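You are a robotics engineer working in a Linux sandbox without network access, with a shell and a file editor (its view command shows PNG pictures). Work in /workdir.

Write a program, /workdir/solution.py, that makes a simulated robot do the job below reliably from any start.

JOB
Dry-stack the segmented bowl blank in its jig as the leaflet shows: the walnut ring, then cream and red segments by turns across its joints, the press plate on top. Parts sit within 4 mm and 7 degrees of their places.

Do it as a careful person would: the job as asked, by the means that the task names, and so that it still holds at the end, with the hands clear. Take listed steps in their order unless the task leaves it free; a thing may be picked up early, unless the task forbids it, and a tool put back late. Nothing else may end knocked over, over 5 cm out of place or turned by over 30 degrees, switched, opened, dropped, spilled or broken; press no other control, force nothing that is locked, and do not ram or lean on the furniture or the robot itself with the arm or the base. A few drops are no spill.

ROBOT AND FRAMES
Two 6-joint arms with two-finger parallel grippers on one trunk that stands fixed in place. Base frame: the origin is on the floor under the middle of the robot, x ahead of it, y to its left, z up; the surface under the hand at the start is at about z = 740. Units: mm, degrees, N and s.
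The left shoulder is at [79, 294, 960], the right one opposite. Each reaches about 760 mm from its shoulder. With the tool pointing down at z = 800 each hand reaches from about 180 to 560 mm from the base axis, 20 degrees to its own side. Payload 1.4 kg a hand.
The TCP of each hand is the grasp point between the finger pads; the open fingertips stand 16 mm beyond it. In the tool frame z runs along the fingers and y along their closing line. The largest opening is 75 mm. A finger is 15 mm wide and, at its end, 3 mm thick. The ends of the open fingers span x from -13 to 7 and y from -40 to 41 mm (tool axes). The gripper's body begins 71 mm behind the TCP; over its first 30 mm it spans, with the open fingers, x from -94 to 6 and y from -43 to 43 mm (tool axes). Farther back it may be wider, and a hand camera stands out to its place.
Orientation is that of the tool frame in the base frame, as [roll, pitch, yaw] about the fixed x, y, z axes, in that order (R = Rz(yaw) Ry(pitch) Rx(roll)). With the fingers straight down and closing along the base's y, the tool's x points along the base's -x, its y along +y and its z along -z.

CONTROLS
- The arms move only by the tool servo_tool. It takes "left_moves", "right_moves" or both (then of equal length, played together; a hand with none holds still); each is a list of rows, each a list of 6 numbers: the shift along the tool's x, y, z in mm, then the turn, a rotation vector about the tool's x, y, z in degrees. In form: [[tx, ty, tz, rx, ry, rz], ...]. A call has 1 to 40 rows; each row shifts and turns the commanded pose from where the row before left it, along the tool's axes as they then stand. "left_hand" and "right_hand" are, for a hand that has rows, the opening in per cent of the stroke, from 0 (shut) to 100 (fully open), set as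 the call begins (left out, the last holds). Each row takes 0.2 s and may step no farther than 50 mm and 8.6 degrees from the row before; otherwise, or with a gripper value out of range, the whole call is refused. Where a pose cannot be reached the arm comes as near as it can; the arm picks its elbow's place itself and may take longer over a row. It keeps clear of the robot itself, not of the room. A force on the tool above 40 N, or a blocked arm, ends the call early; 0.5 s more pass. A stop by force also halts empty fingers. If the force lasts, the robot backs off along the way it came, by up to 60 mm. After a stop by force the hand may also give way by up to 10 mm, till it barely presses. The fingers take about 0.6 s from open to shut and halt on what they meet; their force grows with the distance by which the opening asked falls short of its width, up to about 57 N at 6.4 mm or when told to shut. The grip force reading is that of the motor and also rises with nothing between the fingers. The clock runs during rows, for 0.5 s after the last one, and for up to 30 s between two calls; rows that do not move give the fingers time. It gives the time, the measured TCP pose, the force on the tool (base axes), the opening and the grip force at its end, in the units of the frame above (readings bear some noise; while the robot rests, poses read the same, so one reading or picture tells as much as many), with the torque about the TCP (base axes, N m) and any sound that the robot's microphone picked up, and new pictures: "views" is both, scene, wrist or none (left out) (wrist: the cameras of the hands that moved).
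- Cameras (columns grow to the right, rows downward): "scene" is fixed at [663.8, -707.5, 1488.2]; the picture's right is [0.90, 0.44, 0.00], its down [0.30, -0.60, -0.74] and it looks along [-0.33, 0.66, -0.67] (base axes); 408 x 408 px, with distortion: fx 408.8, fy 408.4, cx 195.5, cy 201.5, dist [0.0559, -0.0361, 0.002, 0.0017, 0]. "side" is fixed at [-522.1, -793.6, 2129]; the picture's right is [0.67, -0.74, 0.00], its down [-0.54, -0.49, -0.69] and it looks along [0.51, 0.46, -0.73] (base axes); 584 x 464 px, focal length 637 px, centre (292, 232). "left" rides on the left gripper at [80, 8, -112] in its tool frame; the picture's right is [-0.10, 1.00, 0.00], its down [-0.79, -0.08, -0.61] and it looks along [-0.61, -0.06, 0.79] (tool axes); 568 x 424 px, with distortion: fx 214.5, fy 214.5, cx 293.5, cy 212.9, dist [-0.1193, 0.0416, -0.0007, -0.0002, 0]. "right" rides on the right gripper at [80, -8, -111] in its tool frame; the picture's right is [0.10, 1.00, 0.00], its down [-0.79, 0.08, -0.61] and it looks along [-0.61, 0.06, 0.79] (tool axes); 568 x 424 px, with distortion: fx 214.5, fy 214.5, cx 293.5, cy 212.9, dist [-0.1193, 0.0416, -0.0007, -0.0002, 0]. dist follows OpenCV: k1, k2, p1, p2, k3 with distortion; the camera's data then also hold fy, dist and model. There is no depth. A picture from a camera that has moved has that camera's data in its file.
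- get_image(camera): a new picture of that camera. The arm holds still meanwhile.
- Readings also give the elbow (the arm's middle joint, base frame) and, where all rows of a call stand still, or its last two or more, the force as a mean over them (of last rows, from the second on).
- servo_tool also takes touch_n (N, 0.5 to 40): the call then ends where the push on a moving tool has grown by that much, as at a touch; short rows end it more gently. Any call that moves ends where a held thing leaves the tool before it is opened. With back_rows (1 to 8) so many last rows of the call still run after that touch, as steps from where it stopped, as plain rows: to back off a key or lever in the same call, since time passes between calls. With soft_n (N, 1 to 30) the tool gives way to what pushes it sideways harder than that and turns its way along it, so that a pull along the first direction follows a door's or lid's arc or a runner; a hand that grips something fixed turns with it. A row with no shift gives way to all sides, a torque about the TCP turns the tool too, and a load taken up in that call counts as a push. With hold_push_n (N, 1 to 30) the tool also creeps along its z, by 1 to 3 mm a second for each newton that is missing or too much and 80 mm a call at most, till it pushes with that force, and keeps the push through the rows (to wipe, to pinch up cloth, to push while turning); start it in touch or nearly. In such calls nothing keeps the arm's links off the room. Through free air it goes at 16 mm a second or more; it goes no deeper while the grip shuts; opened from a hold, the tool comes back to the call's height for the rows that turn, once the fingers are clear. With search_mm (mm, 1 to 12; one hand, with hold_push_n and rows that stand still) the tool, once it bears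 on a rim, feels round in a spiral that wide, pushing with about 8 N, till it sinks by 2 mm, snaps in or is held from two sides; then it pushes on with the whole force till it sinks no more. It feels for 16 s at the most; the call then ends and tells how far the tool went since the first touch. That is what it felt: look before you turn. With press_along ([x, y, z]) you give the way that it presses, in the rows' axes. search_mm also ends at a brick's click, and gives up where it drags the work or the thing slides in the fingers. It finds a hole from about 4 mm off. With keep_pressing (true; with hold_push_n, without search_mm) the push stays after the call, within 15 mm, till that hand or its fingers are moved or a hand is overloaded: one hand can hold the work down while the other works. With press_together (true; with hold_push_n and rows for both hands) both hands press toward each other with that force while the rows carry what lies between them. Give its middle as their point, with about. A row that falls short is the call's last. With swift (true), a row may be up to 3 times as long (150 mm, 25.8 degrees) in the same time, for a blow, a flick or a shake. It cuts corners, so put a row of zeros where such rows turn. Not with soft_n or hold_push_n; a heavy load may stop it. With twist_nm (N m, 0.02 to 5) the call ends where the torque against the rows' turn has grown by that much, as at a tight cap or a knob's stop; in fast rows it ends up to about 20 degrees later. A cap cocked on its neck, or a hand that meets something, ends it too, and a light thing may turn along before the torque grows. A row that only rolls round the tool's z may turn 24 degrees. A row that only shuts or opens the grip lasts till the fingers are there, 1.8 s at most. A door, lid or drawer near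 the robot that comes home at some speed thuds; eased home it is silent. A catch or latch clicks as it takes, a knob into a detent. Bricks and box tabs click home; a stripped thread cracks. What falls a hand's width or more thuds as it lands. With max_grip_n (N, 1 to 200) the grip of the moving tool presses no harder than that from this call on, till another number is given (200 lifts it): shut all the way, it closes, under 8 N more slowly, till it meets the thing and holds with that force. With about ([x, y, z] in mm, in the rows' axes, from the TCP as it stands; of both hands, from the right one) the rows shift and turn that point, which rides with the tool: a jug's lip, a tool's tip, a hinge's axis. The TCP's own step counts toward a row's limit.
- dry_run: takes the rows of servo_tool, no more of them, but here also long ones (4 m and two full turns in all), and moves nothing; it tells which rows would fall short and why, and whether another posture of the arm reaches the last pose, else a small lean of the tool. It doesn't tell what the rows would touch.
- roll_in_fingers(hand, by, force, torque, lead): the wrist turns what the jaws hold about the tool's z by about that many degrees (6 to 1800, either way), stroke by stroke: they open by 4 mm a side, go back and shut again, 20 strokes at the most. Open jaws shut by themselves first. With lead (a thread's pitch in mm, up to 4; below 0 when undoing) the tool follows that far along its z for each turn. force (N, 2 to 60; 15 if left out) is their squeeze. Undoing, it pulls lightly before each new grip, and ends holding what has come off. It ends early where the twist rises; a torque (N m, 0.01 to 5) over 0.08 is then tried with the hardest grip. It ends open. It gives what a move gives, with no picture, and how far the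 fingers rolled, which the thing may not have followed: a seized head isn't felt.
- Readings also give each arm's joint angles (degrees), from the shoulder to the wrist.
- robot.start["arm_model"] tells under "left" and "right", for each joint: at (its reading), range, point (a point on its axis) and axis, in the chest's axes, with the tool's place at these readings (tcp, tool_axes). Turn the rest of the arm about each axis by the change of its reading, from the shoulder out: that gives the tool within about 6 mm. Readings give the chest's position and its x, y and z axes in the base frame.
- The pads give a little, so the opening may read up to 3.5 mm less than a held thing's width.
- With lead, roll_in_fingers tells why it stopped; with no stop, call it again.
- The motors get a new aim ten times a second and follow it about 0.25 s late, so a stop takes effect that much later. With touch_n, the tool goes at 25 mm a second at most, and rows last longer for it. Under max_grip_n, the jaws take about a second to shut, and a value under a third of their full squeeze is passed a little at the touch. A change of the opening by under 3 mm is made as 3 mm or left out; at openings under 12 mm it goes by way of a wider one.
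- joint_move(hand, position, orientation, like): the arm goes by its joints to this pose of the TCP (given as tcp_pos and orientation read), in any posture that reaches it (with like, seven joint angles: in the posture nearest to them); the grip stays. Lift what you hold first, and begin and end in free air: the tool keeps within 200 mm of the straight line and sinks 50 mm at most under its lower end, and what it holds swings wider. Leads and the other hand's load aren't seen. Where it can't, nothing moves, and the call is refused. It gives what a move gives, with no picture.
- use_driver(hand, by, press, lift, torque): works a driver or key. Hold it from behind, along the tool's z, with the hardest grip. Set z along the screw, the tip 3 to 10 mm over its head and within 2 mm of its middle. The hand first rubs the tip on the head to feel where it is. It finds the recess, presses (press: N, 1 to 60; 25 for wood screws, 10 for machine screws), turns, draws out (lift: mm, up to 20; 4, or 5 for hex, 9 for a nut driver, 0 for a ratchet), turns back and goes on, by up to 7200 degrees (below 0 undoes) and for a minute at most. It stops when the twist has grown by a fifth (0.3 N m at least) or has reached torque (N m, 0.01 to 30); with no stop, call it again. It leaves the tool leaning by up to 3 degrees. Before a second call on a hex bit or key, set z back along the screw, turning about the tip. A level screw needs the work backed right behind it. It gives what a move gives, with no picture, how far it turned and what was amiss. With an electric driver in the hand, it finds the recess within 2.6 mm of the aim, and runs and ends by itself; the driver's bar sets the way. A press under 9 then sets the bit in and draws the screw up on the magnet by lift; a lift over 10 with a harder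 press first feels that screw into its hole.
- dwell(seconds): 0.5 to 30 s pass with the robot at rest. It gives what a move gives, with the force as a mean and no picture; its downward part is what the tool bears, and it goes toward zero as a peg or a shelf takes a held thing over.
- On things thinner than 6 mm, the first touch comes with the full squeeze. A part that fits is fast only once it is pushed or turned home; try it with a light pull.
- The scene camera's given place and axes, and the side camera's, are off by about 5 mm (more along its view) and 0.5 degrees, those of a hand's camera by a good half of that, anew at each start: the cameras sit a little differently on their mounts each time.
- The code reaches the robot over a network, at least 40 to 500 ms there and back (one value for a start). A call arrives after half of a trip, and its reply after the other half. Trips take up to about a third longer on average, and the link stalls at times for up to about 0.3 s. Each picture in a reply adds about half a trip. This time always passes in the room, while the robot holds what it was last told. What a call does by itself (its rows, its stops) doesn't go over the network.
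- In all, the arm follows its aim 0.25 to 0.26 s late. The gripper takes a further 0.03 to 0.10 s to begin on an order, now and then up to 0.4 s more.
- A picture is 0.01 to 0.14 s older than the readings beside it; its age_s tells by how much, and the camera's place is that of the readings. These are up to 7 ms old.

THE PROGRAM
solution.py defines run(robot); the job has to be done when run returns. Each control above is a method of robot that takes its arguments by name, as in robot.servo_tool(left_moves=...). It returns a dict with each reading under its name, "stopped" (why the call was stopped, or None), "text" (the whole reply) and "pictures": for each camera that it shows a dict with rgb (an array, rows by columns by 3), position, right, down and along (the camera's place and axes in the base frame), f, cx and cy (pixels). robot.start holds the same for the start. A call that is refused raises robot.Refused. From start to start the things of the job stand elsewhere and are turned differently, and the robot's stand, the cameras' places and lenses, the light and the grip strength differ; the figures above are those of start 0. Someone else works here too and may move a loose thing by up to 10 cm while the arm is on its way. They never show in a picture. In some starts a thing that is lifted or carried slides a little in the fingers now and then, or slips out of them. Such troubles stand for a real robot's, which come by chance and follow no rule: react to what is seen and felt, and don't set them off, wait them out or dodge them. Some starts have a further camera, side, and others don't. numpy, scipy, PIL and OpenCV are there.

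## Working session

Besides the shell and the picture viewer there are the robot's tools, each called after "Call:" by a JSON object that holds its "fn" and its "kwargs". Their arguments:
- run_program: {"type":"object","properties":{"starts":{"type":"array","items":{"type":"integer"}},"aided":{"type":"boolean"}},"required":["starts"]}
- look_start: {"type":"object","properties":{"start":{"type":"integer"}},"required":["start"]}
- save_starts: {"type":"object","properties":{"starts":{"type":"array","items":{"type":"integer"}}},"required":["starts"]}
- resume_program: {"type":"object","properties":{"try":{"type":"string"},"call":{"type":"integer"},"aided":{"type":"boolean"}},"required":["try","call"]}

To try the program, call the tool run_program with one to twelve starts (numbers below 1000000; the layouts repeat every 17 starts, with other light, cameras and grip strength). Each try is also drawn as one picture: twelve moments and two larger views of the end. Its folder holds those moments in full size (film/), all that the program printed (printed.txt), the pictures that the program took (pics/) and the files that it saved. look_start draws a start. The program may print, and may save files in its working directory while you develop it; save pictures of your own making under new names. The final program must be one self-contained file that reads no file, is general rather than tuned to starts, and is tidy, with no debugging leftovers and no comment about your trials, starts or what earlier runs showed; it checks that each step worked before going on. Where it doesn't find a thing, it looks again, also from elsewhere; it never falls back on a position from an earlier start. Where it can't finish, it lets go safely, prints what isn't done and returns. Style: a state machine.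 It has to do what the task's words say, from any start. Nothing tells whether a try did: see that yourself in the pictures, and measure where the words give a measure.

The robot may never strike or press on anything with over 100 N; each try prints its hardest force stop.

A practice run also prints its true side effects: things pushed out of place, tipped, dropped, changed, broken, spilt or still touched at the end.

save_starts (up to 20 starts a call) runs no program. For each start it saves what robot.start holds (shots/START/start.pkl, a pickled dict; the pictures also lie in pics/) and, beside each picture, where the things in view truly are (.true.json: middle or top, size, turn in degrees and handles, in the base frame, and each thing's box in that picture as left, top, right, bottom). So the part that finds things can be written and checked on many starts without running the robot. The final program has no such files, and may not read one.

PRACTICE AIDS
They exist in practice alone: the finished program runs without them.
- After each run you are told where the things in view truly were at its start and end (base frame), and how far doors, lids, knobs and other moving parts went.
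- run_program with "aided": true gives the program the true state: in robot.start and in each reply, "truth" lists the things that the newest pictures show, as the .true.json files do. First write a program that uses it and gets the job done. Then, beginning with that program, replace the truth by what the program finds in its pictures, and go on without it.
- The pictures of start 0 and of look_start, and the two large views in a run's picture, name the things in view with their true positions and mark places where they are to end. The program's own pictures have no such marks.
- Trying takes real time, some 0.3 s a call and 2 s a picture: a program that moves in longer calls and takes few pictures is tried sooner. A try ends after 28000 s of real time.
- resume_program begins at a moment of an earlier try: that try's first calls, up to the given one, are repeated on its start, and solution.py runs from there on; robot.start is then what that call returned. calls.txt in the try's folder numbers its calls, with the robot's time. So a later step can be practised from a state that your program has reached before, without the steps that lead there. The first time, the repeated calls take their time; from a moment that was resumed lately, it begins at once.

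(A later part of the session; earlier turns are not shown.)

```bash
cd /workdir && ls && wc -l src/*.py
```

```text
a1.py
aim0.py
aim1.py
aim2.py
an1.py
an2.py
an3.py
board.py
body0.py
body1.py
body2.py
body3.py
body4.py
body5.py
build.py
chk1.py
chk10.py
chk2.py
chk3.py
chk4.py
chk5.py
chk6.py
chk7.py
chk8.py
chk9.py
cream0.py
cream1.py
dev.py
dims.py
drw0.py
edit.py
find0.py
find1.py
find2.py
find3.py
hid0.py
hook.py
jig0.py
kin0.py
mea0.py
nud0.py
nud1.py
pics
plan0.py
plan1.py
plan2.py
plan3.py
plan4.py
plan5.py
plan6.py
plot.py
pr.sh
pr2.sh
probe_base.py
probe_ctl.py
runs
sheet.py
shots
show1.py
show2.py
show3.py
show4.py
show5.py
slip0.py
solution.py
src
src_016
src_018
start0
struct.pkl
struct_fit.py
struct_fit2.py
tint0.py
tint1.py
tint2.py
truth.py
v
ver0.py
vis0.py
  135 src/00_geometry.py
  144 src/10_shapes.py
  254 src/20_vision.py
  342 src/25_finding.py
   98 src/30_calibration.py
  211 src/40_arm.py
  406 src/50_planning.py
  424 src/60_job.py
 2014 total
```

```bash
cd /workdir && cat src/00_geometry.py src/10_shapes.py src/40_arm.py
```

```text
"""Dry-stacks the segmented bowl blank in its jig.

The hand cameras find the parts by fitting their known shapes to the edges in
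the pictures. Views of the jig calibrate the arms first. Every grip and every
placing is steered by a picture from close by and checked by another.
Lengths are in mm and angles in degrees; poses are 4 x 4 matrices.
"""
import itertools

import cv2
import numpy as np
from scipy.optimize import least_squares, linear_sum_assignment
from scipy.spatial import ConvexHull
from scipy.spatial.transform import Rotation

X, Y, Z = np.eye(3)


# ------------------------------------------------------------------- poses

def unit(v):
    return v / (np.linalg.norm(v, axis=-1, keepdims=True) + 1e-12)


def turn(rotation_vector):
    pose = np.eye(4)
    pose[:3, :3] = cv2.Rodrigues(np.radians(np.asarray(rotation_vector, float)))[0]
    return pose


def shift(vector):
    pose = np.eye(4)
    pose[:3, 3] = vector
    return pose


def inverse(pose):
    result = np.eye(4)
    result[:3, :3] = pose[:3, :3].T
    result[:3, 3] = -pose[:3, 3] @ pose[:3, :3]
    return result


def carry(pose, points):
    """Points given in a pose's frame, in the outer frame; for an array of poses, once for each."""
    if pose.ndim > 2:
        return points @ np.swapaxes(pose[..., :3, :3], -1, -2) + pose[..., None, :3, 3]
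    return points @ pose[:3, :3].T + pose[:3, 3]


def moved(pose, step):
    """The pose shifted by step[:3] and turned by step[3:] about its own origin."""
    result = turn(step[3:]) @ pose
    result[:3, 3] = pose[:3, 3] + step[:3]
    return result


def step_between(start, end):
    rotation = Rotation.from_matrix(end[:3, :3] @ start[:3, :3].T)
    return np.r_[end[:3, 3] - start[:3, 3], rotation.as_rotvec(degrees=True)]


def heading(vector):
    return np.degrees(np.arctan2(vector[1], vector[0]))


def direction(angle):
    return np.array([np.cos(np.radians(angle)), np.sin(np.radians(angle)), 0.0])


def angle_between(a, b):
    return np.degrees(np.arccos(np.clip(unit(a) @ unit(b), -1, 1)))


def spread(*deviations):
    return np.diag(np.square(deviations, dtype=float))


# -------------------------------------------------------------- kinematics

FINGERS_DOWN = turn(180 * Y)
WRIST = np.array([-44.0, 0.0, -166.3])
UPPER_ARM, FOREARM, ELBOW_SET, WRIST_LINK = 264.0, 245.0, 60.0, 74.0


def arm_base(side):
    return np.array([60.0, 300.0 * side, 960.0])


def hand_pose(position, yaw, lean=0.0, roll=0.0):
    """Fingers down, leant about the level line across `yaw`, then rolled about themselves."""
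    return shift(position) @ turn(yaw * Z) @ turn(lean * Y) @ turn(roll * Z) @ FINGERS_DOWN


def about(axis, angles):
    """The rotation matrices for an array of angles about one axis."""
    cross, angles = np.cross(np.eye(3), axis), np.radians(angles)[..., None, None]
    return np.eye(3) + np.sin(angles) * cross + (1 - np.cos(angles)) * (cross @ cross)


def forward(side, joints):
    """The tool's pose for six joint angles, or for an array of such; side is 1 (left) or -1 (right)."""
    q = np.moveaxis(joints, -1, 0)
    angles = np.radians(np.stack([q[1], q[1] + q[2], q[1] + q[2] - 90, q[1] + q[2] + q[3]], -1))
    links = np.array([UPPER_ARM, FOREARM, ELBOW_SET, WRIST_LINK])
    swivel = about(Z, -side * q[0])
    axes = (swivel @ about(Y, q[1] + q[2] + q[3] - 180) @ about(X, side * (q[4] - 90))
            @ about(Z, side * q[5]) @ FINGERS_DOWN[:3, :3])
    out, up = 20 + np.sin(angles) @ links, np.cos(angles) @ links
    poses = np.tile(np.eye(4), q[0].shape + (1, 1))
    poses[..., :3, :3] = axes
    poses[..., :3, 3] = arm_base(side) + out[..., None] * swivel[..., 0] + up[..., None] * Z - axes @ WRIST
    return poses


def backward(side, poses):
    """The joint angles for a pose or an array of poses; the elbow is straight where out of reach."""
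    wrist = poses[..., :3, 3] + poses[..., :3, :3] @ WRIST - arm_base(side)
    azimuth = np.arctan2(wrist[..., 1], wrist[..., 0])
    cos, sin = np.cos(azimuth)[..., None], np.sin(azimuth)[..., None]
    axes = poses[..., :3, :3] @ FINGERS_DOWN[:3, :3]
    outward = cos * axes[..., 0, :] + sin * axes[..., 1, :]
    across = cos * axes[..., 1, :] - sin * axes[..., 0, :]
    pitch = np.arctan2(outward[..., 2], axes[..., 2, 2])
    roll = -np.arcsin(np.clip(across[..., 2], -1, 1))
    yaw = np.arctan2(across[..., 0], across[..., 1])
    out = np.hypot(wrist[..., 0], wrist[..., 1]) + WRIST_LINK * np.sin(pitch) - 20
    up = wrist[..., 2] + WRIST_LINK * np.cos(pitch)
    lower = np.hypot(FOREARM, ELBOW_SET)
    bend = np.arccos(np.clip((out ** 2 + up ** 2 - UPPER_ARM ** 2 - lower ** 2)
                             / (2 * UPPER_ARM * lower), -1, 1))
    shoulder = np.arctan2(out, up) - np.arctan2(lower * np.sin(bend), UPPER_ARM + lower * np.cos(bend))
    elbow = bend + np.arctan2(ELBOW_SET, FOREARM)
    return np.degrees(np.stack([-side * azimuth, shoulder, elbow, pitch + np.pi - shoulder - elbow,
                                np.pi / 2 + side * roll, side * yaw], -1))


# ------------------------------------------------------------------ shapes

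THICKNESS = 18.0
TRAY_HEIGHT = 9.0
JIG_HEIGHT, JIG_RADIUS = 25.5, 85.0
FENCE_INNER, FENCE_OUTER, FENCE_HEIGHT = 59.1, 67.15, 5.0
PIN_RADIUS, PIN_HEIGHT = 5.0, 52.5
PLATE_RADIUS, PLATE_HEIGHT = 60.0, 12.0
KNOB_RADIUS, KNOB_SHOULDER, KNOB_TOP, BORE_RADIUS = 18.4, 39.0, 42.0, 5.0
TIP, STROKE = 16.0, 75.0
MITRE = np.tan(np.radians(22.5))


def polygon(corners, radius, first=0.0):
    return radius * np.array([direction(first + 360 * k / corners)[:2] for k in range(corners)])


def prism(outline, bottom, top):
    return np.array([[x, y, z] for z in (bottom, top) for x, y in outline], float)


def edge(start, end, normal, other, tint, span, piece):
    """Pieces of the edge between two faces with these normals, the narrower `span` wide."""
    count = max(1, round(np.linalg.norm(end - start) / piece) - 1)
    places = np.linspace(0, 1, count + 2)[1:-1]
    return [(start + (end - start) * t, unit(end - start), normal, other, tint, span) for t in places]


def prism_edges(outline, bottom, top, tint, piece, facing=1, uprights=True):
    """The edges of a prism on an anticlockwise outline; facing -1 makes it a hole."""
    pieces = []
    corners = np.c_[outline, np.zeros(len(outline))]
    normals = facing * np.cross(unit(np.roll(corners, -1, 0) - corners), Z)
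    for k, corner in enumerate(corners):
        following = corners[(k + 1) % len(corners)]
        for z, cap in ((bottom, -Z), (top, Z)):
            pieces += edge(corner + z * Z, following + z * Z, normals[k], cap, tint, top - bottom, piece)
        if uprights:
            pieces += edge(corner + bottom * Z, corner + top * Z, normals[k], normals[k - 1], tint, top - bottom, 6)
    return pieces


def rim(radius, z, cap, tint, span, count, facing=1):
    outwards = [direction(360 * k / count) for k in range(count)]
    return [(radius * n + z * Z, np.cross(Z, n), facing * n, cap, tint, span) for n in outwards]


class Shape:
    """Convex solids, which hide and obstruct, and pieces of their edges, which are fitted."""

    def __init__(self, solids, pieces):
        self.solids = solids
        self.corners = np.vstack(solids)
        self.radius = np.linalg.norm(self.corners, axis=1).max()
        self.planes = [np.unique(ConvexHull(solid).equations.round(5), axis=0) for solid in solids]
        self.points, self.tangents, self.normals, self.others, self.tints, self.spans = map(np.array, zip(*pieces))

    def distance(self, points):
        """About how far each point lies outside; negative inside."""
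        return np.min([(points @ p[:, :3].T + p[:, 3]).max(-1) for p in self.planes], axis=0)

    def hides(self, points, eye, margin):
        """Which points it hides from the eye when grown by the margin."""
        hidden = np.zeros(len(points), bool)
        for planes in self.planes:
            height = points @ planes[:, :3].T + planes[:, 3] - margin
            rate = (eye - points) @ planes[:, :3].T
            crossing = -height / np.where(np.abs(rate) < 1e-9, 1e-9, rate)
            enter = np.where(rate < 0, crossing, 0).max(1)
            leave = np.where(rate >= 0, crossing, 1).min(1)
            hidden |= enter < leave
        return hidden


def segment_shape(tint, length, width):
    """Its x runs along it and its y points out of the ring."""
    short = length - 2 * width * MITRE
    outline = np.array([[-short, -width], [short, -width], [length, width], [-length, width]]) / 2
    half = THICKNESS / 2
    return Shape([prism(outline, -half, half)], prism_edges(outline, -half, half, tint, 5))


def jig_shape():
    """Its origin is the foot of the pin, and its x is square to a side of the fence."""
    inner, outer = (polygon(8, reach / np.cos(np.radians(22.5)), 22.5) for reach in (FENCE_INNER, FENCE_OUTER))
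    fence = [prism([inner[k - 1], outer[k - 1], outer[k], inner[k]], 0, FENCE_HEIGHT) for k in range(8)]
    pieces = (prism_edges(outer, 0, FENCE_HEIGHT, 'fence', 7, uprights=False)
              + prism_edges(inner, 0, FENCE_HEIGHT, 'fence', 7, facing=-1, uprights=False)
              + rim(JIG_RADIUS, 0, Z, 'white', 100, 64))
    return Shape([prism(polygon(24, JIG_RADIUS), -JIG_HEIGHT, 0),
                  prism(polygon(8, PIN_RADIUS + 0.5), 0, PIN_HEIGHT), *fence], pieces)


def plate_shape():
    """Its origin is the middle of its underside."""
    pieces = (rim(PLATE_RADIUS, PLATE_HEIGHT, Z, 'plate', 100, 64)
              + rim(KNOB_RADIUS, PLATE_HEIGHT, -Z, 'plain', 100, 16)
              + rim(KNOB_RADIUS, KNOB_SHOULDER, Z, 'plain', 100, 16)
              + rim(BORE_RADIUS, KNOB_TOP, Z, 'plain', 100, 10, facing=-1))
    return Shape([prism(polygon(24, PLATE_RADIUS), 0, PLATE_HEIGHT),
                  prism(polygon(12, KNOB_RADIUS), PLATE_HEIGHT, KNOB_TOP)], pieces)


LENGTHS = {'walnut': 47.3, 'cream': 54.1, 'red': 54.1}
WIDTHS = {'walnut': 24.0, 'cream': 26.0, 'red': 26.0, 'plate': 2 * KNOB_RADIUS, 'jig': 2 * PIN_RADIUS}
SHAPES = {kind: segment_shape(kind, length, WIDTHS[kind]) for kind, length in LENGTHS.items()}
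SHAPES.update(plate=plate_shape(), jig=jig_shape())

# A finger's sections along the tool's z: z, the x of its back edge, its thickness at the front edge.
FINGER_FRONT = 7.0
FINGER = np.array([[16, -4, 2], [6, -14, 3.3], [-9, -28, 5.5], [-24, -48, 13], [-34, -72, 18.5],
                   [-42, -95, 22], [-62, -95, 24]])


def finger_solids(opening):
    return [np.array([[x, side * (opening / 2 + y), z] for z, back, thick in pair
                      for x, y in ((FINGER_FRONT, 0), (FINGER_FRONT, thick), (back, 0), (back, thick / 2))])
            for side in (1, -1) for pair in zip(FINGER, FINGER[1:])]


def box(low, high):
    return np.array(list(itertools.product(*zip(low, high))), float)


PALM = [box((-95, -45, -85), (8, 45, -52)), box((-75, -30, -200), (-10, 30, -85))]
CAMERA = box((74, -22, -138), (102, 22, -106))

BEAM = np.array([[-150.0, -439.0, 782.0], [162.0, 439.0, 863.0]])
COLUMN_RADIUS, COLUMN_FOOT = 65.0, 902.0


def hand_corners(opening):
    slides = box((-91, -opening / 2 - 22, -62), (4, opening / 2 + 22, -50))
    return np.unique(np.vstack([*finger_solids(opening), *PALM, CAMERA, slides]), axis=0)


def body_distance(points):
    """How far the points are from the robot's beam and from the columns of its arms."""
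    points = np.stack([points[..., 0], np.abs(points[..., 1]), points[..., 2]], -1)
    beam = np.linalg.norm(points - points.clip(*BEAM), axis=-1)
    column = np.linalg.norm((points - arm_base(1))[..., :2], axis=-1) - COLUMN_RADIUS
    return np.minimum(beam, np.maximum(column, COLUMN_FOOT - points[..., 2]))


# -------------------------------------------------------------------- arms

class Mishap(Exception):
    """A step did not go as planned."""


SAFE_HEIGHT = JIG_HEIGHT + PIN_HEIGHT + 11
STRAIGHT_ELBOW = 13.7
LOWEST_JOINTS = np.array([-145.0, -85, 20, -87, 4, -117])
HIGHEST_JOINTS = np.array([170.0, 115, 172, 87, 176, 117])
BODY_MARGIN = 4.0
HAND_CORNERS = hand_corners(45)
NOTHING = np.zeros((0, 3))


class Arm:
    """One arm, steered joint by joint against its friction. Its poses are calibrated ones."""

    SAG = np.array([0, 0.16, 0.2, 0, 0, 0])
    FRICTION = np.array([0.38, 0.35, 0.75, 0.7, 0.75, 0.64])
    BREAKAWAY = np.array([0.6, 0.8, 0.8, 0.7, 0.95, 0.8])
    SHOULDER_DRAG = np.array([0, 0.0024, 0, 0, 0, 0])  # added to both for each mm of reach
    NUDGE_GAIN = np.array([0.3, 0.43, 0.4, 0.39, 0.4, 0.34])
    NUDGE_SCATTER = np.array([0.16, 0.2, 0.25, 0.1, 0.07, 0.07])

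    def __init__(self, robot, name):
        self.robot, self.name = robot, name
        self.side = 1 if name == 'left' else -1
        self.table = NOMINAL_TABLE
        self.take(robot.start)
        self.aim = self.q
        self.stickiness = np.zeros((6, 2))
        picture = robot.start['pictures'][name]
        self.lens = Lens(picture)
        camera = shift(picture['position'])
        camera[:3, :3] = Rotation.from_matrix(np.array([picture[k] for k in ('right', 'down', 'along')]).T).as_matrix()
        self.calibration = Calibration(self.side, inverse(forward(self.side, self.q)) @ camera)

    def take(self, reply):
        pose = shift(reply[self.name + '_tcp_pos'])
        pose[:3, :3] = Rotation.from_euler('xyz', reply[self.name + '_orientation'], degrees=True).as_matrix()
        self.q = backward(self.side, pose)
        self.opening, self.squeeze = reply[self.name + '_gripper_width'], reply[self.name + '_finger_force']

    @property
    def pose(self):
        return self.calibration.tool(self.q)

    @property
    def drag(self):
        return self.SHOULDER_DRAG * np.hypot(*(self.pose[:3, 3] - arm_base(self.side))[:2])

    def look(self):
        picture = self.robot.get_image(camera=self.name)['pictures'][self.name]
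        return View(picture['rgb'], self.lens, self.pose, self.calibration.mount, self.opening, self.table)

    def anchor(self):
        """Sets the commanded pose to where the arm is, so that it is known again."""
        self.aim = self.q
        pose = forward(self.side, self.q)
        try:
            self.take(self.robot.joint_move(
                hand=self.name, position=pose[:3, 3].tolist(), like=np.insert(self.q, 2, 0).tolist(),
                orientation=Rotation.from_matrix(pose[:3, :3]).as_euler('xyz', degrees=True).tolist()))
        except self.robot.Refused:
            pass

    def send(self, rows, **options):
        reply = self.robot.servo_tool(**{self.name + '_moves': rows}, **options)
        self.take(reply)
        if reply['stopped'] or 'out of reach' in reply['text']:
            self.anchor()
            raise Mishap(f"the {self.name} arm was stopped: {reply['stopped'] or 'out of reach'}")

    def play(self, path):
        """Commands these joint angles one after the other."""
        rows = []
        for goal in np.clip(path - self.SAG, LOWEST_JOINTS, HIGHEST_JOINTS):
            step = step_between(forward(self.side, self.aim), forward(self.side, goal))
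            count = int(max(np.linalg.norm(step[:3]) / 42, np.linalg.norm(step[3:]) / 8)) + 1
            for q in np.linspace(self.aim, goal, count + 1)[1:]:
                row = inverse(forward(self.side, self.aim)) @ forward(self.side, q)
                rows.append(step_between(np.eye(4), row).tolist())
                self.aim = q
        for first in range(0, len(rows), 40):
            self.send(rows[first:first + 40])
        if np.abs(self.q - self.aim).max() > 10:
            self.anchor()
            raise Mishap(f'the {self.name} arm did not get where it was sent')

    def follow(self, poses):
        """Goes through the poses, each joint's aim leading it by as much as friction holds it back."""
        path = np.vstack([self.q, self.calibration.joints(np.array(poses))])
        lead = (self.FRICTION + self.drag) * np.clip(np.diff(path, axis=0) * len(poses) / 0.3, -1, 1)
        ahead = path[1:] + lead
        self.play(np.vstack([ahead, ahead[-1], ahead[-1], path[-1]]))

    def glide(self, goal, pace=12.0):
        """Goes straight to the goal, by `pace` mm a row."""
        step = step_between(self.pose, goal)
        count = int(max(np.linalg.norm(step[:3]) / pace, np.linalg.norm(step[3:]) / 4)) + 1
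        self.follow([moved(self.pose, step * k / count) for k in range(1, count + 1)])

    def relax(self):
        """Stops pressing."""
        self.play(self.q[None])

    def settle(self, goal, level=0.7, height=1.2):
        """Nudges the joints till the hand is within these tolerances; returns the step that is left."""
        weights = 1 / np.array([level, level, height, 1.0, 1.0, 1.5])
        for _ in range(7):
            miss = step_between(self.pose, goal)
            if np.hypot(*miss[:2]) < level and abs(miss[2]) < height and np.linalg.norm(miss[3:]) < 2:
                break
            self.nudge(self.best_nudge(self.calibration.jacobian(self.q) * weights[:, None], miss * weights))
        return step_between(self.pose, goal)

    def best_nudge(self, jacobian, miss):
        """The joint change that is expected to leave the least miss; each joint that moves adds scatter."""
        choices = []
        for used in list(itertools.product((0, 1), repeat=6))[1:]:
            columns = jacobian * used
            change = np.linalg.solve(columns.T @ columns + 0.5 * np.eye(6), columns.T @ miss)
            change /= max(1, np.abs(change).max() / 1.2)
            scatter = np.sum(columns ** 2 * (self.NUDGE_SCATTER ** 2 + (0.15 * change) ** 2))
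            choices.append((np.sum((columns @ change - miss) ** 2) + scatter, change))
        return min(choices, key=lambda choice: choice[0])[1]

    def nudge(self, change):
        """A short pull beyond friction moves a joint by less than a steady one can."""
        start, sign = self.q, np.sign(change)
        way = (np.arange(6), (change > 0).astype(int))
        pull = sign * (self.BREAKAWAY + self.drag + self.stickiness[way]) + change / self.NUDGE_GAIN
        self.play(np.array([start + pull, start + change]))
        gained = self.q - start
        lacking = np.where(np.abs(gained) < 0.06, 0.15 * sign ** 2, 0.3 * sign * (change - gained) / self.NUDGE_GAIN)
        self.stickiness[way] = np.clip(self.stickiness[way] + lacking.clip(-0.2, 0.2), -0.4, 0.6)

    def lifted(self, pose, load=NOTHING):
        """The pose raised till hand and load clear everything on the table, clear of the robot and in reach."""
        lowest = carry(pose, np.vstack([HAND_CORNERS, load]))[:, 2].min()
        pose = shift(max(self.table + SAFE_HEIGHT - lowest, 0) * Z) @ pose
        for _ in range(20):
            q = self.calibration.joints(pose)
            if self.body_room(q, self.opening) < 6:
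                pose = shift(3 * X) @ pose
            elif q[2] < 28:
                pose = shift(-3 * direction(-self.side * q[0])) @ pose
            else:
                break
        return pose

    def travel(self, goal, load=NOTHING):
        """Goes to the goal, or to above it, at a safe height."""
        goal = self.lifted(goal, load)
        if np.linalg.norm(step_between(self.pose, goal) / [8, 8, 8, 3, 3, 3]) < 1.5:
            return
        if self.lifted(self.pose, load)[2, 3] > self.pose[2, 3] + 6:
            self.glide(self.lifted(self.pose, load))
        end = self.calibration.joints(goal)
        ends = np.array([self.pose[:3, 3], goal[:3, 3]]) - arm_base(self.side)
        nearest = min(240, *np.hypot(ends[:, 0], ends[:, 1]))
        count = int(max(np.linalg.norm(ends[1] - ends[0]) / 22, np.abs(end - self.q).max() / 5.5)) + 2
        poses = []
        for share in np.sin(np.linspace(0, np.pi / 2, count + 1)[1:]) ** 2:
            pose = self.calibration.tool(self.q + share * (end - self.q))
            place = ends[0] + share * (ends[1] - ends[0])
            place[:2] *= max(1, nearest / np.hypot(*place[:2]))
            pose[:3, 3] = arm_base(self.side) + place
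            poses.append(self.lifted(pose, load))
        self.follow(poses)

    def spread_fingers(self, width, rows=3):
        self.send([[0.0] * 6] * rows, **{self.name + '_hand': min(100.0, 100 * width / STROKE)}, max_grip_n=40)

    def body_room(self, q, opening):
        """How much nearer to the robot the hand may come at these joint angles, both as read and truly."""
        poses = np.array([forward(self.side, q), self.calibration.tool(q)])
        return body_distance(carry(poses, hand_corners(opening))).min((0, -1)) - BODY_MARGIN

    def strain(self, poses, opening, leeway=0):
        """How near these poses take the arm to its joints' ends and to the robot; infinite where too near.

        The straighter the elbow, the more the hand's height scatters.
        """
        q = self.calibration.joints(poses)
        room = np.c_[np.minimum(q - LOWEST_JOINTS, HIGHEST_JOINTS - q) - 4, np.full(len(q), 99.0)] + leeway
        close = (room.min(1) > 0) & (poses[:, 0, 3] < 380)
        room[close, 6] = self.body_room(q[close], opening) + leeway
        strain = ramp(room, np.array([8] * 6 + [15]), 0) ** 2 @ ([1] * 6 + [4])
        return np.where(room.min(1) > 0, strain + (38 / (q[:, 2] - STRAIGHT_ELBOW)) ** 3, np.inf)

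    def vantage(self, point, height, roll=0.0, lean=0.0):
        """A pose at that height over the point, or as near to it as the arm reaches."""
        offset = point - arm_base(self.side)
        yaw, reach = heading(offset), np.hypot(*offset[:2])
        level = arm_base(self.side) * [1, 1, 0] + (self.table + height) * Z
        radii = sorted(np.arange(200, 600, 10), key=lambda radius: abs(radius - reach))
        poses = np.array([hand_pose(level + radius * direction(yaw), yaw, lean, roll) for radius in radii])
        return poses[(self.strain(poses, STROKE, leeway=-4) < 8).argmax()]

    def look_down_on(self, point, roll):
        """A view from straight above the point, with the hand and its shadow to one side."""
        aside = 60 * direction(heading(point - arm_base(self.side)) + roll)
        self.travel(self.vantage(point + aside, 135, roll))
        return self.look()

    def park(self):
        self.travel(hand_pose(arm_base(self.side) + 250 * direction(25 * self.side) + 20 * Z, 25 * self.side))
```

```bash
cd /workdir && cat src/50_planning.py
```

```text
# ---------------------------------------------------------------- planning

FINGER_ROOM = 7.0
WAY_INTO_RING = 12 * Y + 22 * Z
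AWKWARD, DETOUR, HOPELESS = 4.0, 4.0, 25.0  # costs
LOWER_RADIUS, UPPER_RADIUS = 45.9, 53.5
JIG_NEAREST, JIG_FARTHEST, JIG_LEFT_OFF = 295.0, 447.0, 30.0


def ring_places(radius, height, angles):
    return [turn((angle - 90) * Z) @ shift([0, radius, height + THICKNESS / 2]) for angle in angles]


# The leaflet's steps, each with its places in the jig's frame.
STEPS = {'walnut': ring_places(LOWER_RADIUS, 0, np.arange(0, 360, 45)),
         'cream': ring_places(UPPER_RADIUS, THICKNESS, np.arange(22.5, 360, 90)),
         'red': ring_places(UPPER_RADIUS, THICKNESS, np.arange(67.5, 360, 90)),
         'plate': [shift(2 * THICKNESS * Z)]}


def finger_sections(heights, spacing):
    """Points of a finger's gripping face, as x, z and the finger's thickness there."""
    points = []
    for z in heights:
        back, thick = (np.interp(-z, -FINGER[:, 0], FINGER[:, k]) for k in (1, 2))
        for share in np.linspace(0, 1, int((FINGER_FRONT - back) / spacing) + 2):
            points.append([back + share * (FINGER_FRONT - back), z, thick * (1 + share) / 2])
    return np.array(points)


FINGERTIP = finger_sections(np.arange(TIP, -10, -1), 1.0) @ [[1, 0, 0], [0, 0, 1], [0, 0, 0]]
FINGER_POINTS = np.vstack([finger_sections(np.arange(TIP, -6, -3.5), 7), finger_sections(np.arange(-10, -60, -8), 12)])
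BODY_POINTS = np.vstack([CAMERA, *PALM, list(itertools.product(np.linspace(-95, 8, 9), np.linspace(-45, 45, 8), [-52]))])


def hand_points(width):
    """Points of the hand's surface, with the fingers both shut on this width and open."""
    x, z, thick = FINGER_POINTS.T
    return np.vstack([BODY_POINTS, *(np.c_[x, side * y, z] for side in (1, -1)
                                     for y in (width / 2 + 0 * x, width / 2 + FINGER_ROOM + thick))])


def upright(part):
    return part.kind in LENGTHS and part.tilt > 55


def upright_frame(part):
    """For a segment that stands on a narrow face: its y is across the broad faces and its z is up."""
    up = unit(part.pose[2, :3] * [1, 1, 0])
    frame = np.eye(4)
    frame[:3, :3] = np.array([np.cross(Z, up), Z, up]).T
    return frame


SEGMENT_DEPTHS = {14.5: 0.0, 10.8: 0.7, 7.5: 2.5}  # with their costs
SEGMENT_SLIDES = [0, -4, 4, -9, 9]
SPINS = [turn(yaw * Z) for yaw in range(0, 180, 20)]


class Grips:
    """Ways to hold a part: poses of the tool in the part's frame, and how awkward each is.

    Only a square grip holds a part truly enough to put it in the jig.
    """

    def __init__(self, tools, costs, width, square=False):
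        self.tools, self.costs, self.width, self.square = np.array(tools), np.array(costs), width, square

    @classmethod
    def of(cls, part, whim=0):
        """Across a segment, or from any side on the knob or pin of something round."""
        frame = upright_frame(part) if upright(part) else np.eye(4)
        top = frame @ shift((part.shape.corners @ frame[:3, 2]).max() * Z)
        if part.kind not in LENGTHS:
            depth = 20.0 if part.kind == 'plate' else 12.0
            return cls.across([top @ spin for spin in SPINS], WIDTHS[part.kind], {depth: 0}, [0], whim, True)
        width = THICKNESS if upright(part) else WIDTHS[part.kind]
        return cls.across([top], width, SEGMENT_DEPTHS, SEGMENT_SLIDES, whim, not upright(part))

    @classmethod
    def rough(cls, part, whim):
        """For a segment that is hard to get at: on its outermost corners along one level line or another."""
        for spin in SPINS:
            corners = carry(inverse(spin), part.corners - part.position)
            y = corners[:, 1]
            ends = corners[y < y.min() + 7], corners[y > y.max() - 7]
            top = [np.mean([end[:, 0].mean() for end in ends]), (y.min() + y.max()) / 2,
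                   min(end[:, 2].max() for end in ends)]
            frame = inverse(part.pose) @ shift(part.position) @ spin @ shift(top)
            yield cls.across([frame], np.ptp(y), SEGMENT_DEPTHS, SEGMENT_SLIDES[:3], whim)

    @classmethod
    def across(cls, frames, width, depths, slides, whim, square=False):
        """The fingers close along a frame's y, with their tips at various depths below its origin."""
        tools, costs = [], []
        for frame, side, lean, depth in itertools.product(frames, (0, 180), range(-30, 41, 10), depths):
            tool = turn(side * Z) @ turn(-lean * Y) @ FINGERS_DOWN
            x, _, z = carry(tool, FINGERTIP).T
            touching = x[z < z.min() + min(depth, 12)]
            middle = (touching.min() + touching.max()) / 2
            tools += [frame @ shift([slide - middle, 0, -depth - z.min()]) @ tool for slide in slides]
            costs += [(lean / 18) ** 2 + depths[depth] + (slide / 6) ** 2 for slide in slides]
        return cls(tools, costs + min(whim, 4) * np.random.default_rng(whim).random(len(costs)), width, square)

    def grazing(self):
        """A cost for how far each grip lowers the camera, which then sees the jig poorly."""
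        return (np.minimum(self.tools[:, 2, 0], 0) / 0.2) ** 2


class Site:
    """What is known of the table: the jig, the parts and the ground."""

    def __init__(self, arms):
        self.arms = arms
        self.jig = self.ground = None
        self.parts = []

    def others(self, part):
        return [thing for thing in [self.jig, *self.parts] if thing is not part]

    def on_jig(self, part):
        return self.jig.gap(part.position) < JIG_RADIUS + 15 and part.corners[:, 2].max() > self.jig.position[2] + 8

    def load(self):
        """What lies on the jig, in the jig's frame."""
        return [Thing(part.kind, inverse(self.jig.pose) @ part.pose) for part in self.parts if self.on_jig(part)]

    def find_loose(self, views):
        """The parts that the views show besides the known ones, no more of a kind than there are."""
        known, table, found = self.others(None), self.ground.table, []
        heights = table + np.array([17, 37, 56] if self.parts else [17, 37])
        for kind in filter(self.missing, STEPS):
            seen = find_plates(views) if kind == 'plate' else find_segments(views, kind, known, heights)
            found += seen[:self.missing(kind)]
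        for part in found:
            level = self.levelled(part)
            part.pose = part.pose if level is None else level
        return found

    def move_jig(self, pose):
        for part in [part for part in self.parts if self.on_jig(part)]:
            part.pose = pose @ inverse(self.jig.pose) @ part.pose
        self.jig = Thing('jig', pose)

    def track_jig(self, view):
        """The fit of the jig where it stood, or else round there. Under the upper ring its fence tells no yaw."""
        level = shift([*self.jig.position[:2], view.table + JIG_HEIGHT]) @ turn(heading(self.jig.pose[:3, 0]) * Z)
        yaw_doubt = 0.05 if any(part.position[2] > THICKNESS for part in self.load()) else 1.0
        fit = locate(view, self.jig.shape, level, spread(2.5, 2.5, 1.2, 0.4, 0.4, yaw_doubt), self.others(self.jig))
        if fit.support < 0.7:
            fit = find_jig(view, level, self.load())
        if fit:
            self.move_jig(fit.pose)
        return fit

    def levelled(self, part):
        """The pose of a part that lies flat on the ground, the jig or the lower ring, at its true height; else None."""
        if self.on_jig(part):
            floors = self.jig.position[2] + THICKNESS * np.arange(3)
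        else:
            floors = [part.position[2] - self.ground.distance(part.position)]
        for height in floors - part.shape.corners[:, 2].min():
            if part.tilt < 6 and abs(part.position[2] - height) < (4.5 if self.on_jig(part) else 6.5):
                return shift([*part.position[:2], height]) @ turn(heading(part.pose[:3, 0]) * Z)
        return None

    def measure(self, views, part, anyhow=True):
        """The best reading of a known part: first where it should be, then near there, then lying anyhow."""
        kind, others, level = part.kind, self.others(part), self.levelled(part)
        pose = part.pose if level is None else level
        stacked = level is not None and self.on_jig(part) and kind in LENGTHS
        if kind == 'plate':
            doubts, enough = [spread(4, 4, 2.5, 1, 1, 0.1)], 0
        elif stacked:
            doubts, enough = [spread(off, off, 0.4, 0.4, 0.4, 1.6 * off) for off in (1.3, 4)], FAIR
        else:
            doubts, enough = [lie_doubt(pose, 4, 2) if level is None else spread(4, 4, 0.8, 0.3, 0.3, 6)], SURE
        guesses = [confirm(views, kind, pose, doubts[0], others)]
        if guesses[0].merit < SURE or not stacked:
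            guesses += [confirm(views, kind, locate(view, part.shape, pose, doubt, others).pose, doubts[0], others,
                                0.05 * (rank + stacked)) for view in views for rank, doubt in enumerate(doubts)]
        if anyhow and best_of(guesses).merit < enough:
            seeds = [seed for view in views for seed in guess_segments(view, kind, others, [pose[2, 3]], part.position)]
            guesses += [confirm(views, kind, seed.pose, lie_doubt(seed.pose, 2, 2), others, 0.1) for seed in seeds]
        return best_of(guesses)

    def shows(self, view, part):
        """Whether the view shows enough of a part to judge it by."""
        return (view.shows(view.project(part.corners)).mean() > 0.8
                and Outline(view, part.shape, part.pose, self.others(part)).count > 11)

    def find_again(self, views, part, least=FAIR):
        """Measures a known part anew by those views that show it. Returns the merit, or 0 if that is too low."""
        showing = [view for view in views if self.shows(view, part)]
        found = showing and self.measure(showing, part)
        if not found or found.merit < least:
            return 0.0
        part.pose = found.pose
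        return found.merit

    def exposed(self):
        """The parts on the jig that nothing covers."""
        return [part for part in self.parts if self.on_jig(part) and not any(
            other.position[2] > part.position[2] + 6 and other.gap(part.position) < other.shape.radius + 5
            for other in self.parts)]

    def missing(self, kind):
        return len(STEPS[kind]) - sum(part.kind == kind for part in self.parts)

    def find_seated(self, views):
        """Looks for missing parts in the empty places."""
        for kind, places in self.progress()[1].items():
            for part in (Thing(kind, self.jig.pose @ place) for place in places if self.missing(kind)):
                showing = [view for view in views if self.shows(view, part)]
                if showing and all(other.distance(part.position) > 7.5 for other in self.parts):
                    part = self.measure(showing, part, anyhow=False)
                    if part.merit > FAIR and self.in_a_place(part):
                        self.parts.append(part)

    def out_of_reach(self, place):
        """How far a jig at this place is from where the hands work well all round it."""
        reach = min(np.hypot(*(place - arm_base(arm.side))[:2]) for arm in self.arms)
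        return max(reach - JIG_FARTHEST, JIG_NEAREST - place[0], 0)

    def way_for_jig(self, excess):
        """The shift over free ground that leaves the least excess; None where there is little to gain."""
        def free(way):
            rim = here + way + (JIG_RADIUS + 2) * np.c_[COMPASS, 0 * COMPASS[:, 0]]
            return (np.ptp(self.ground.distance(rim)) < 1
                    and all(part.gap(here + way) > JIG_RADIUS + part.shape.radius for part in loose))

        here, loose = self.jig.position, [part for part in self.parts if not self.on_jig(part)]
        ways = [way for angle in range(0, 360, 10)
                for way in itertools.takewhile(free, np.outer(range(15, 141, 5), direction(angle)))
                if excess(here + way) < excess(here) - 10]
        return min(ways, key=lambda way: excess(here + way) + 0.3 * np.linalg.norm(way), default=None)

    def sits(self, part, place):
        miss = step_between(place, inverse(self.jig.pose) @ part.pose)
        turned = miss[3:5] if part.kind == 'plate' else miss[3:]
        return np.hypot(*miss[:2]) < 2.5 and abs(miss[2]) < 3.5 and np.linalg.norm(turned) < 5

    def in_a_place(self, part):
        return any(self.sits(part, place) for place in STEPS[part.kind])

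    def progress(self):
        """The parts that sit in their places on sound footing, and the empty places of each step."""
        seated, empty, gaps = [], {}, []
        for kind, places in STEPS.items():
            empty[kind] = []
            for place in places:
                part = next((part for part in self.parts if part.kind == kind and self.sits(part, place)), None)
                reach = 70 if kind == 'plate' else 30
                if part and not any(gap[2] < place[2, 3] - 5 and np.hypot(*(gap - place[:3, 3])[:2]) < reach
                                    for gap in gaps):
                    seated.append(part)
                else:
                    empty[kind].append(place)
                    gaps.append(place[:3, 3])
        return seated, {kind: places for kind, places in empty.items() if places}

    def next_step(self):
        return next(iter(self.progress()[1]), None)

    def clearance(self, tools, width, obstacles):
        points = carry(tools, hand_points(width))
        room = self.ground.distance(points)
        for thing in obstacles:
            low, high = thing.corners.min(0) - 6, thing.corners.max(0) + 6
            near = np.all((points > low) & (points < high), -1)
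            if near.any():
                room[near] = np.minimum(room[near], thing.distance(points[near]))
        return room.min(1)

    def effort(self, pose, grips, obstacles, way_in=25 * Z, least_room=0.8, leeway=0):
        """For each arm and grip, how hard it is to hold the part at this pose; infinite where it can't be."""
        tools, opening = pose @ grips.tools, grips.width + 2 * FINGER_ROOM
        effort = np.array([0.7 * arm.strain(tools, opening, leeway)
                           + 0.3 * arm.strain(shift(way_in) @ tools, opening, leeway) for arm in self.arms])
        reached = (effort < HOPELESS).any(0)
        if reached.any():
            near = [thing for thing in obstacles if thing.gap(pose[:3, 3]) < 150 + thing.shape.radius]
            room = self.clearance(tools[reached], grips.width, near)
            effort[:, reached] += np.where(room > least_room, 2 * ramp(room, 4, 0) ** 2, np.inf)
        return np.where(effort < HOPELESS, effort, np.inf)

    def free_spots(self, part, count=10):
        """Level places with room for the part and the fingers, nearest to its way to the jig first."""
        need = 8 + part.shape.radius
        free = self.ground.room > need
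        for thing in self.others(part):
            free &= np.linalg.norm(GRID - thing.position[:2], axis=-1) > need + 4 + min(thing.shape.radius, JIG_RADIUS)
        places = GRID[free & (GRID[..., 0] > 245)]
        reach = np.max([np.linalg.norm(places - arm_base(arm.side)[:2], axis=1) for arm in self.arms], axis=0)
        detour = sum(np.linalg.norm(places - thing.position[:2], axis=1) for thing in (part, self.jig))
        spots = []
        for place in places[np.argsort(detour + 3 * np.maximum(reach, 440))]:
            if all(np.hypot(*(place - spot[:2])) > 40 for spot in spots):
                spots.append(np.r_[place, -self.ground.distance(np.r_[place, 0])])
                if len(spots) == count:
                    break
        return spots


def set_down_poses(part, spot):
    """Poses in which to let go of the part there; an upright one is tilted so far that it falls flat."""
    turns = [turn(tilt * X) @ inverse(upright_frame(part)) for tilt in (55, -55)] if upright(part) else [np.eye(4)]
    rise = [(3 if upright(part) else 0) - carry(pose, part.shape.corners)[:, 2].min() for pose in turns]
    return [shift(spot + up * Z) @ turn(yaw * Z) @ pose for pose, up in zip(turns, rise) for yaw in range(0, 360, 30)]


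class Options:
    """Poses that a part might have, with the effort for each pose, arm and grip."""

    def __init__(self, site, grips, poses, efforts, in_jig=False):
        self.site, self.grips, self.poses, self.efforts, self.in_jig = site, grips, poses, np.array(efforts), in_jig
        self.least = (self.efforts + grips.costs).min()

    @classmethod
    def as_it_lies(cls, site, part, grips):
        obstacles = site.others(part)
        return cls(site, grips, [part.pose], [site.effort(part.pose, grips, obstacles)])

    @classmethod
    def in_place(cls, site, kind, place, grips, obstacles):
        """A segment in its place, or the plate turned in any way."""
        poses = [site.jig.pose @ place @ spin for spin in (SPINS if kind == 'plate' else SPINS[:1])]
        efforts = [site.effort(pose, grips, obstacles, pose[:3, :3] @ WAY_INTO_RING) for pose in poses]
        return cls(site, grips, poses, efforts + grips.grazing(), in_jig=True)

    @classmethod
    def on_table(cls, site, part, grips, fallback):
        """The part at free spots, the first ones preferred; failing these, at the fallback pose."""
        choices = [(pose, 0.1 * rank) for rank, spot in enumerate(site.free_spots(part))
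                   for pose in set_down_poses(part, spot)] + [(fallback, HOPELESS)]
        efforts = [cost + site.effort(pose, grips, site.others(part)) for pose, cost in choices]
        return cls(site, grips, [pose for pose, _ in choices], efforts)


class Move:
    """The easiest way to take a part from where it lies to one of the poses offered."""

    def __init__(self, part, start, end):
        total = start.efforts[0] + end.efforts.min(0) + start.grips.costs
        arm, grip = np.unravel_index(total.argmin(), total.shape)
        self.part, self.origin, self.site, self.cost = part, part.pose, start.site, total.min()
        self.arm, self.grip, self.width = self.site.arms[arm], start.grips.tools[grip], start.grips.width
        self.aim_at(end, end.efforts[:, arm, grip].argmin())

    def aim_at(self, options, choice):
        self.choice, self.in_jig = choice, options.in_jig
        self.end = (inverse(self.site.jig.pose) if self.in_jig else np.eye(4)) @ options.poses[choice]

    def goal(self, offset=0 * Z):
        """The part's pose at its end, or off it: along its place's axes in the jig, else along the base's."""
        return self.site.jig.pose @ self.end @ shift(offset) if self.in_jig else shift(offset) @ self.end


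def ways_to_take(site, part, whim):
    """The usual grips or, where these are much harder, rough ones."""
    usual = Options.as_it_lies(site, part, Grips.of(part, whim))
    if usual.least < AWKWARD or part.kind not in LENGTHS:
        return usual
    ways = [usual] + [Options.as_it_lies(site, part, grips) for grips in Grips.rough(part, whim)]
    return min(ways, key=lambda way: way.least + DETOUR * (way is not usual))


def move_aside(site, part, start, place=None):
    """A move to a free spot, and the cost of going on from there to the place."""
    spots = Options.on_table(site, part, start.grips, part.pose)
    onward = np.zeros(len(spots.poses))
    if place:
        onward = (spots.efforts + place.efforts.min(0) + start.grips.costs).min((1, 2))
    spots.efforts += onward[:, None, None]
    move = Move(part, start, spots)
    return move, onward[move.choice]


def possible_moves(site, whim):
    """Moves that bring the job on, the best first. `whim` varies the choice of grips after a failure."""
    seated, empty = site.progress()
    kind, places = next(iter(empty.items()))
    loose = [part for part in site.parts if part not in seated]
    strays = sorted((part for part in loose if site.on_jig(part)), key=lambda part: -part.position[2])
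    wanted = strays or [part for part in loose if part.kind == kind]
    starts = {part: ways_to_take(site, part, whim) for part in wanted}
    ready = [part for part in wanted if part.kind == kind and len(strays) < 2 and starts[part].grips.square]
    if ready:
        obstacles = [thing for thing in site.others(None) if thing not in strays]
        ends = [Options.in_place(site, kind, place, starts[ready[0]].grips, obstacles) for place in places]
        moves = [[Move(part, starts[part], end) for end in ends] for part in ready]
        costs = np.array([[move.cost for move in row] for row in moves])
        relayed = np.array([[starts[part].least + end.least + DETOUR for end in ends] for part in ready])
        apart = [3.0 * all(part.gap(end.poses[0][:3, 3]) > 45 for part in seated) for end in ends]
        pairs = zip(*linear_sum_assignment(np.minimum(costs, relayed).clip(0, 99)))
        for i, j in sorted(pairs, key=lambda pair: min(costs[pair], relayed[pair]) + apart[pair[1]]):
            if relayed[i, j] < costs[i, j]:
                relay, onward = move_aside(site, ready[i], starts[ready[i]], ends[j])
                if onward < costs[i, j] - DETOUR / 2:
                    yield relay
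            yield moves[i][j]
    for part in wanted:
        if part in strays or part not in ready:
            yield move_aside(site, part, starts[part])[0]
```

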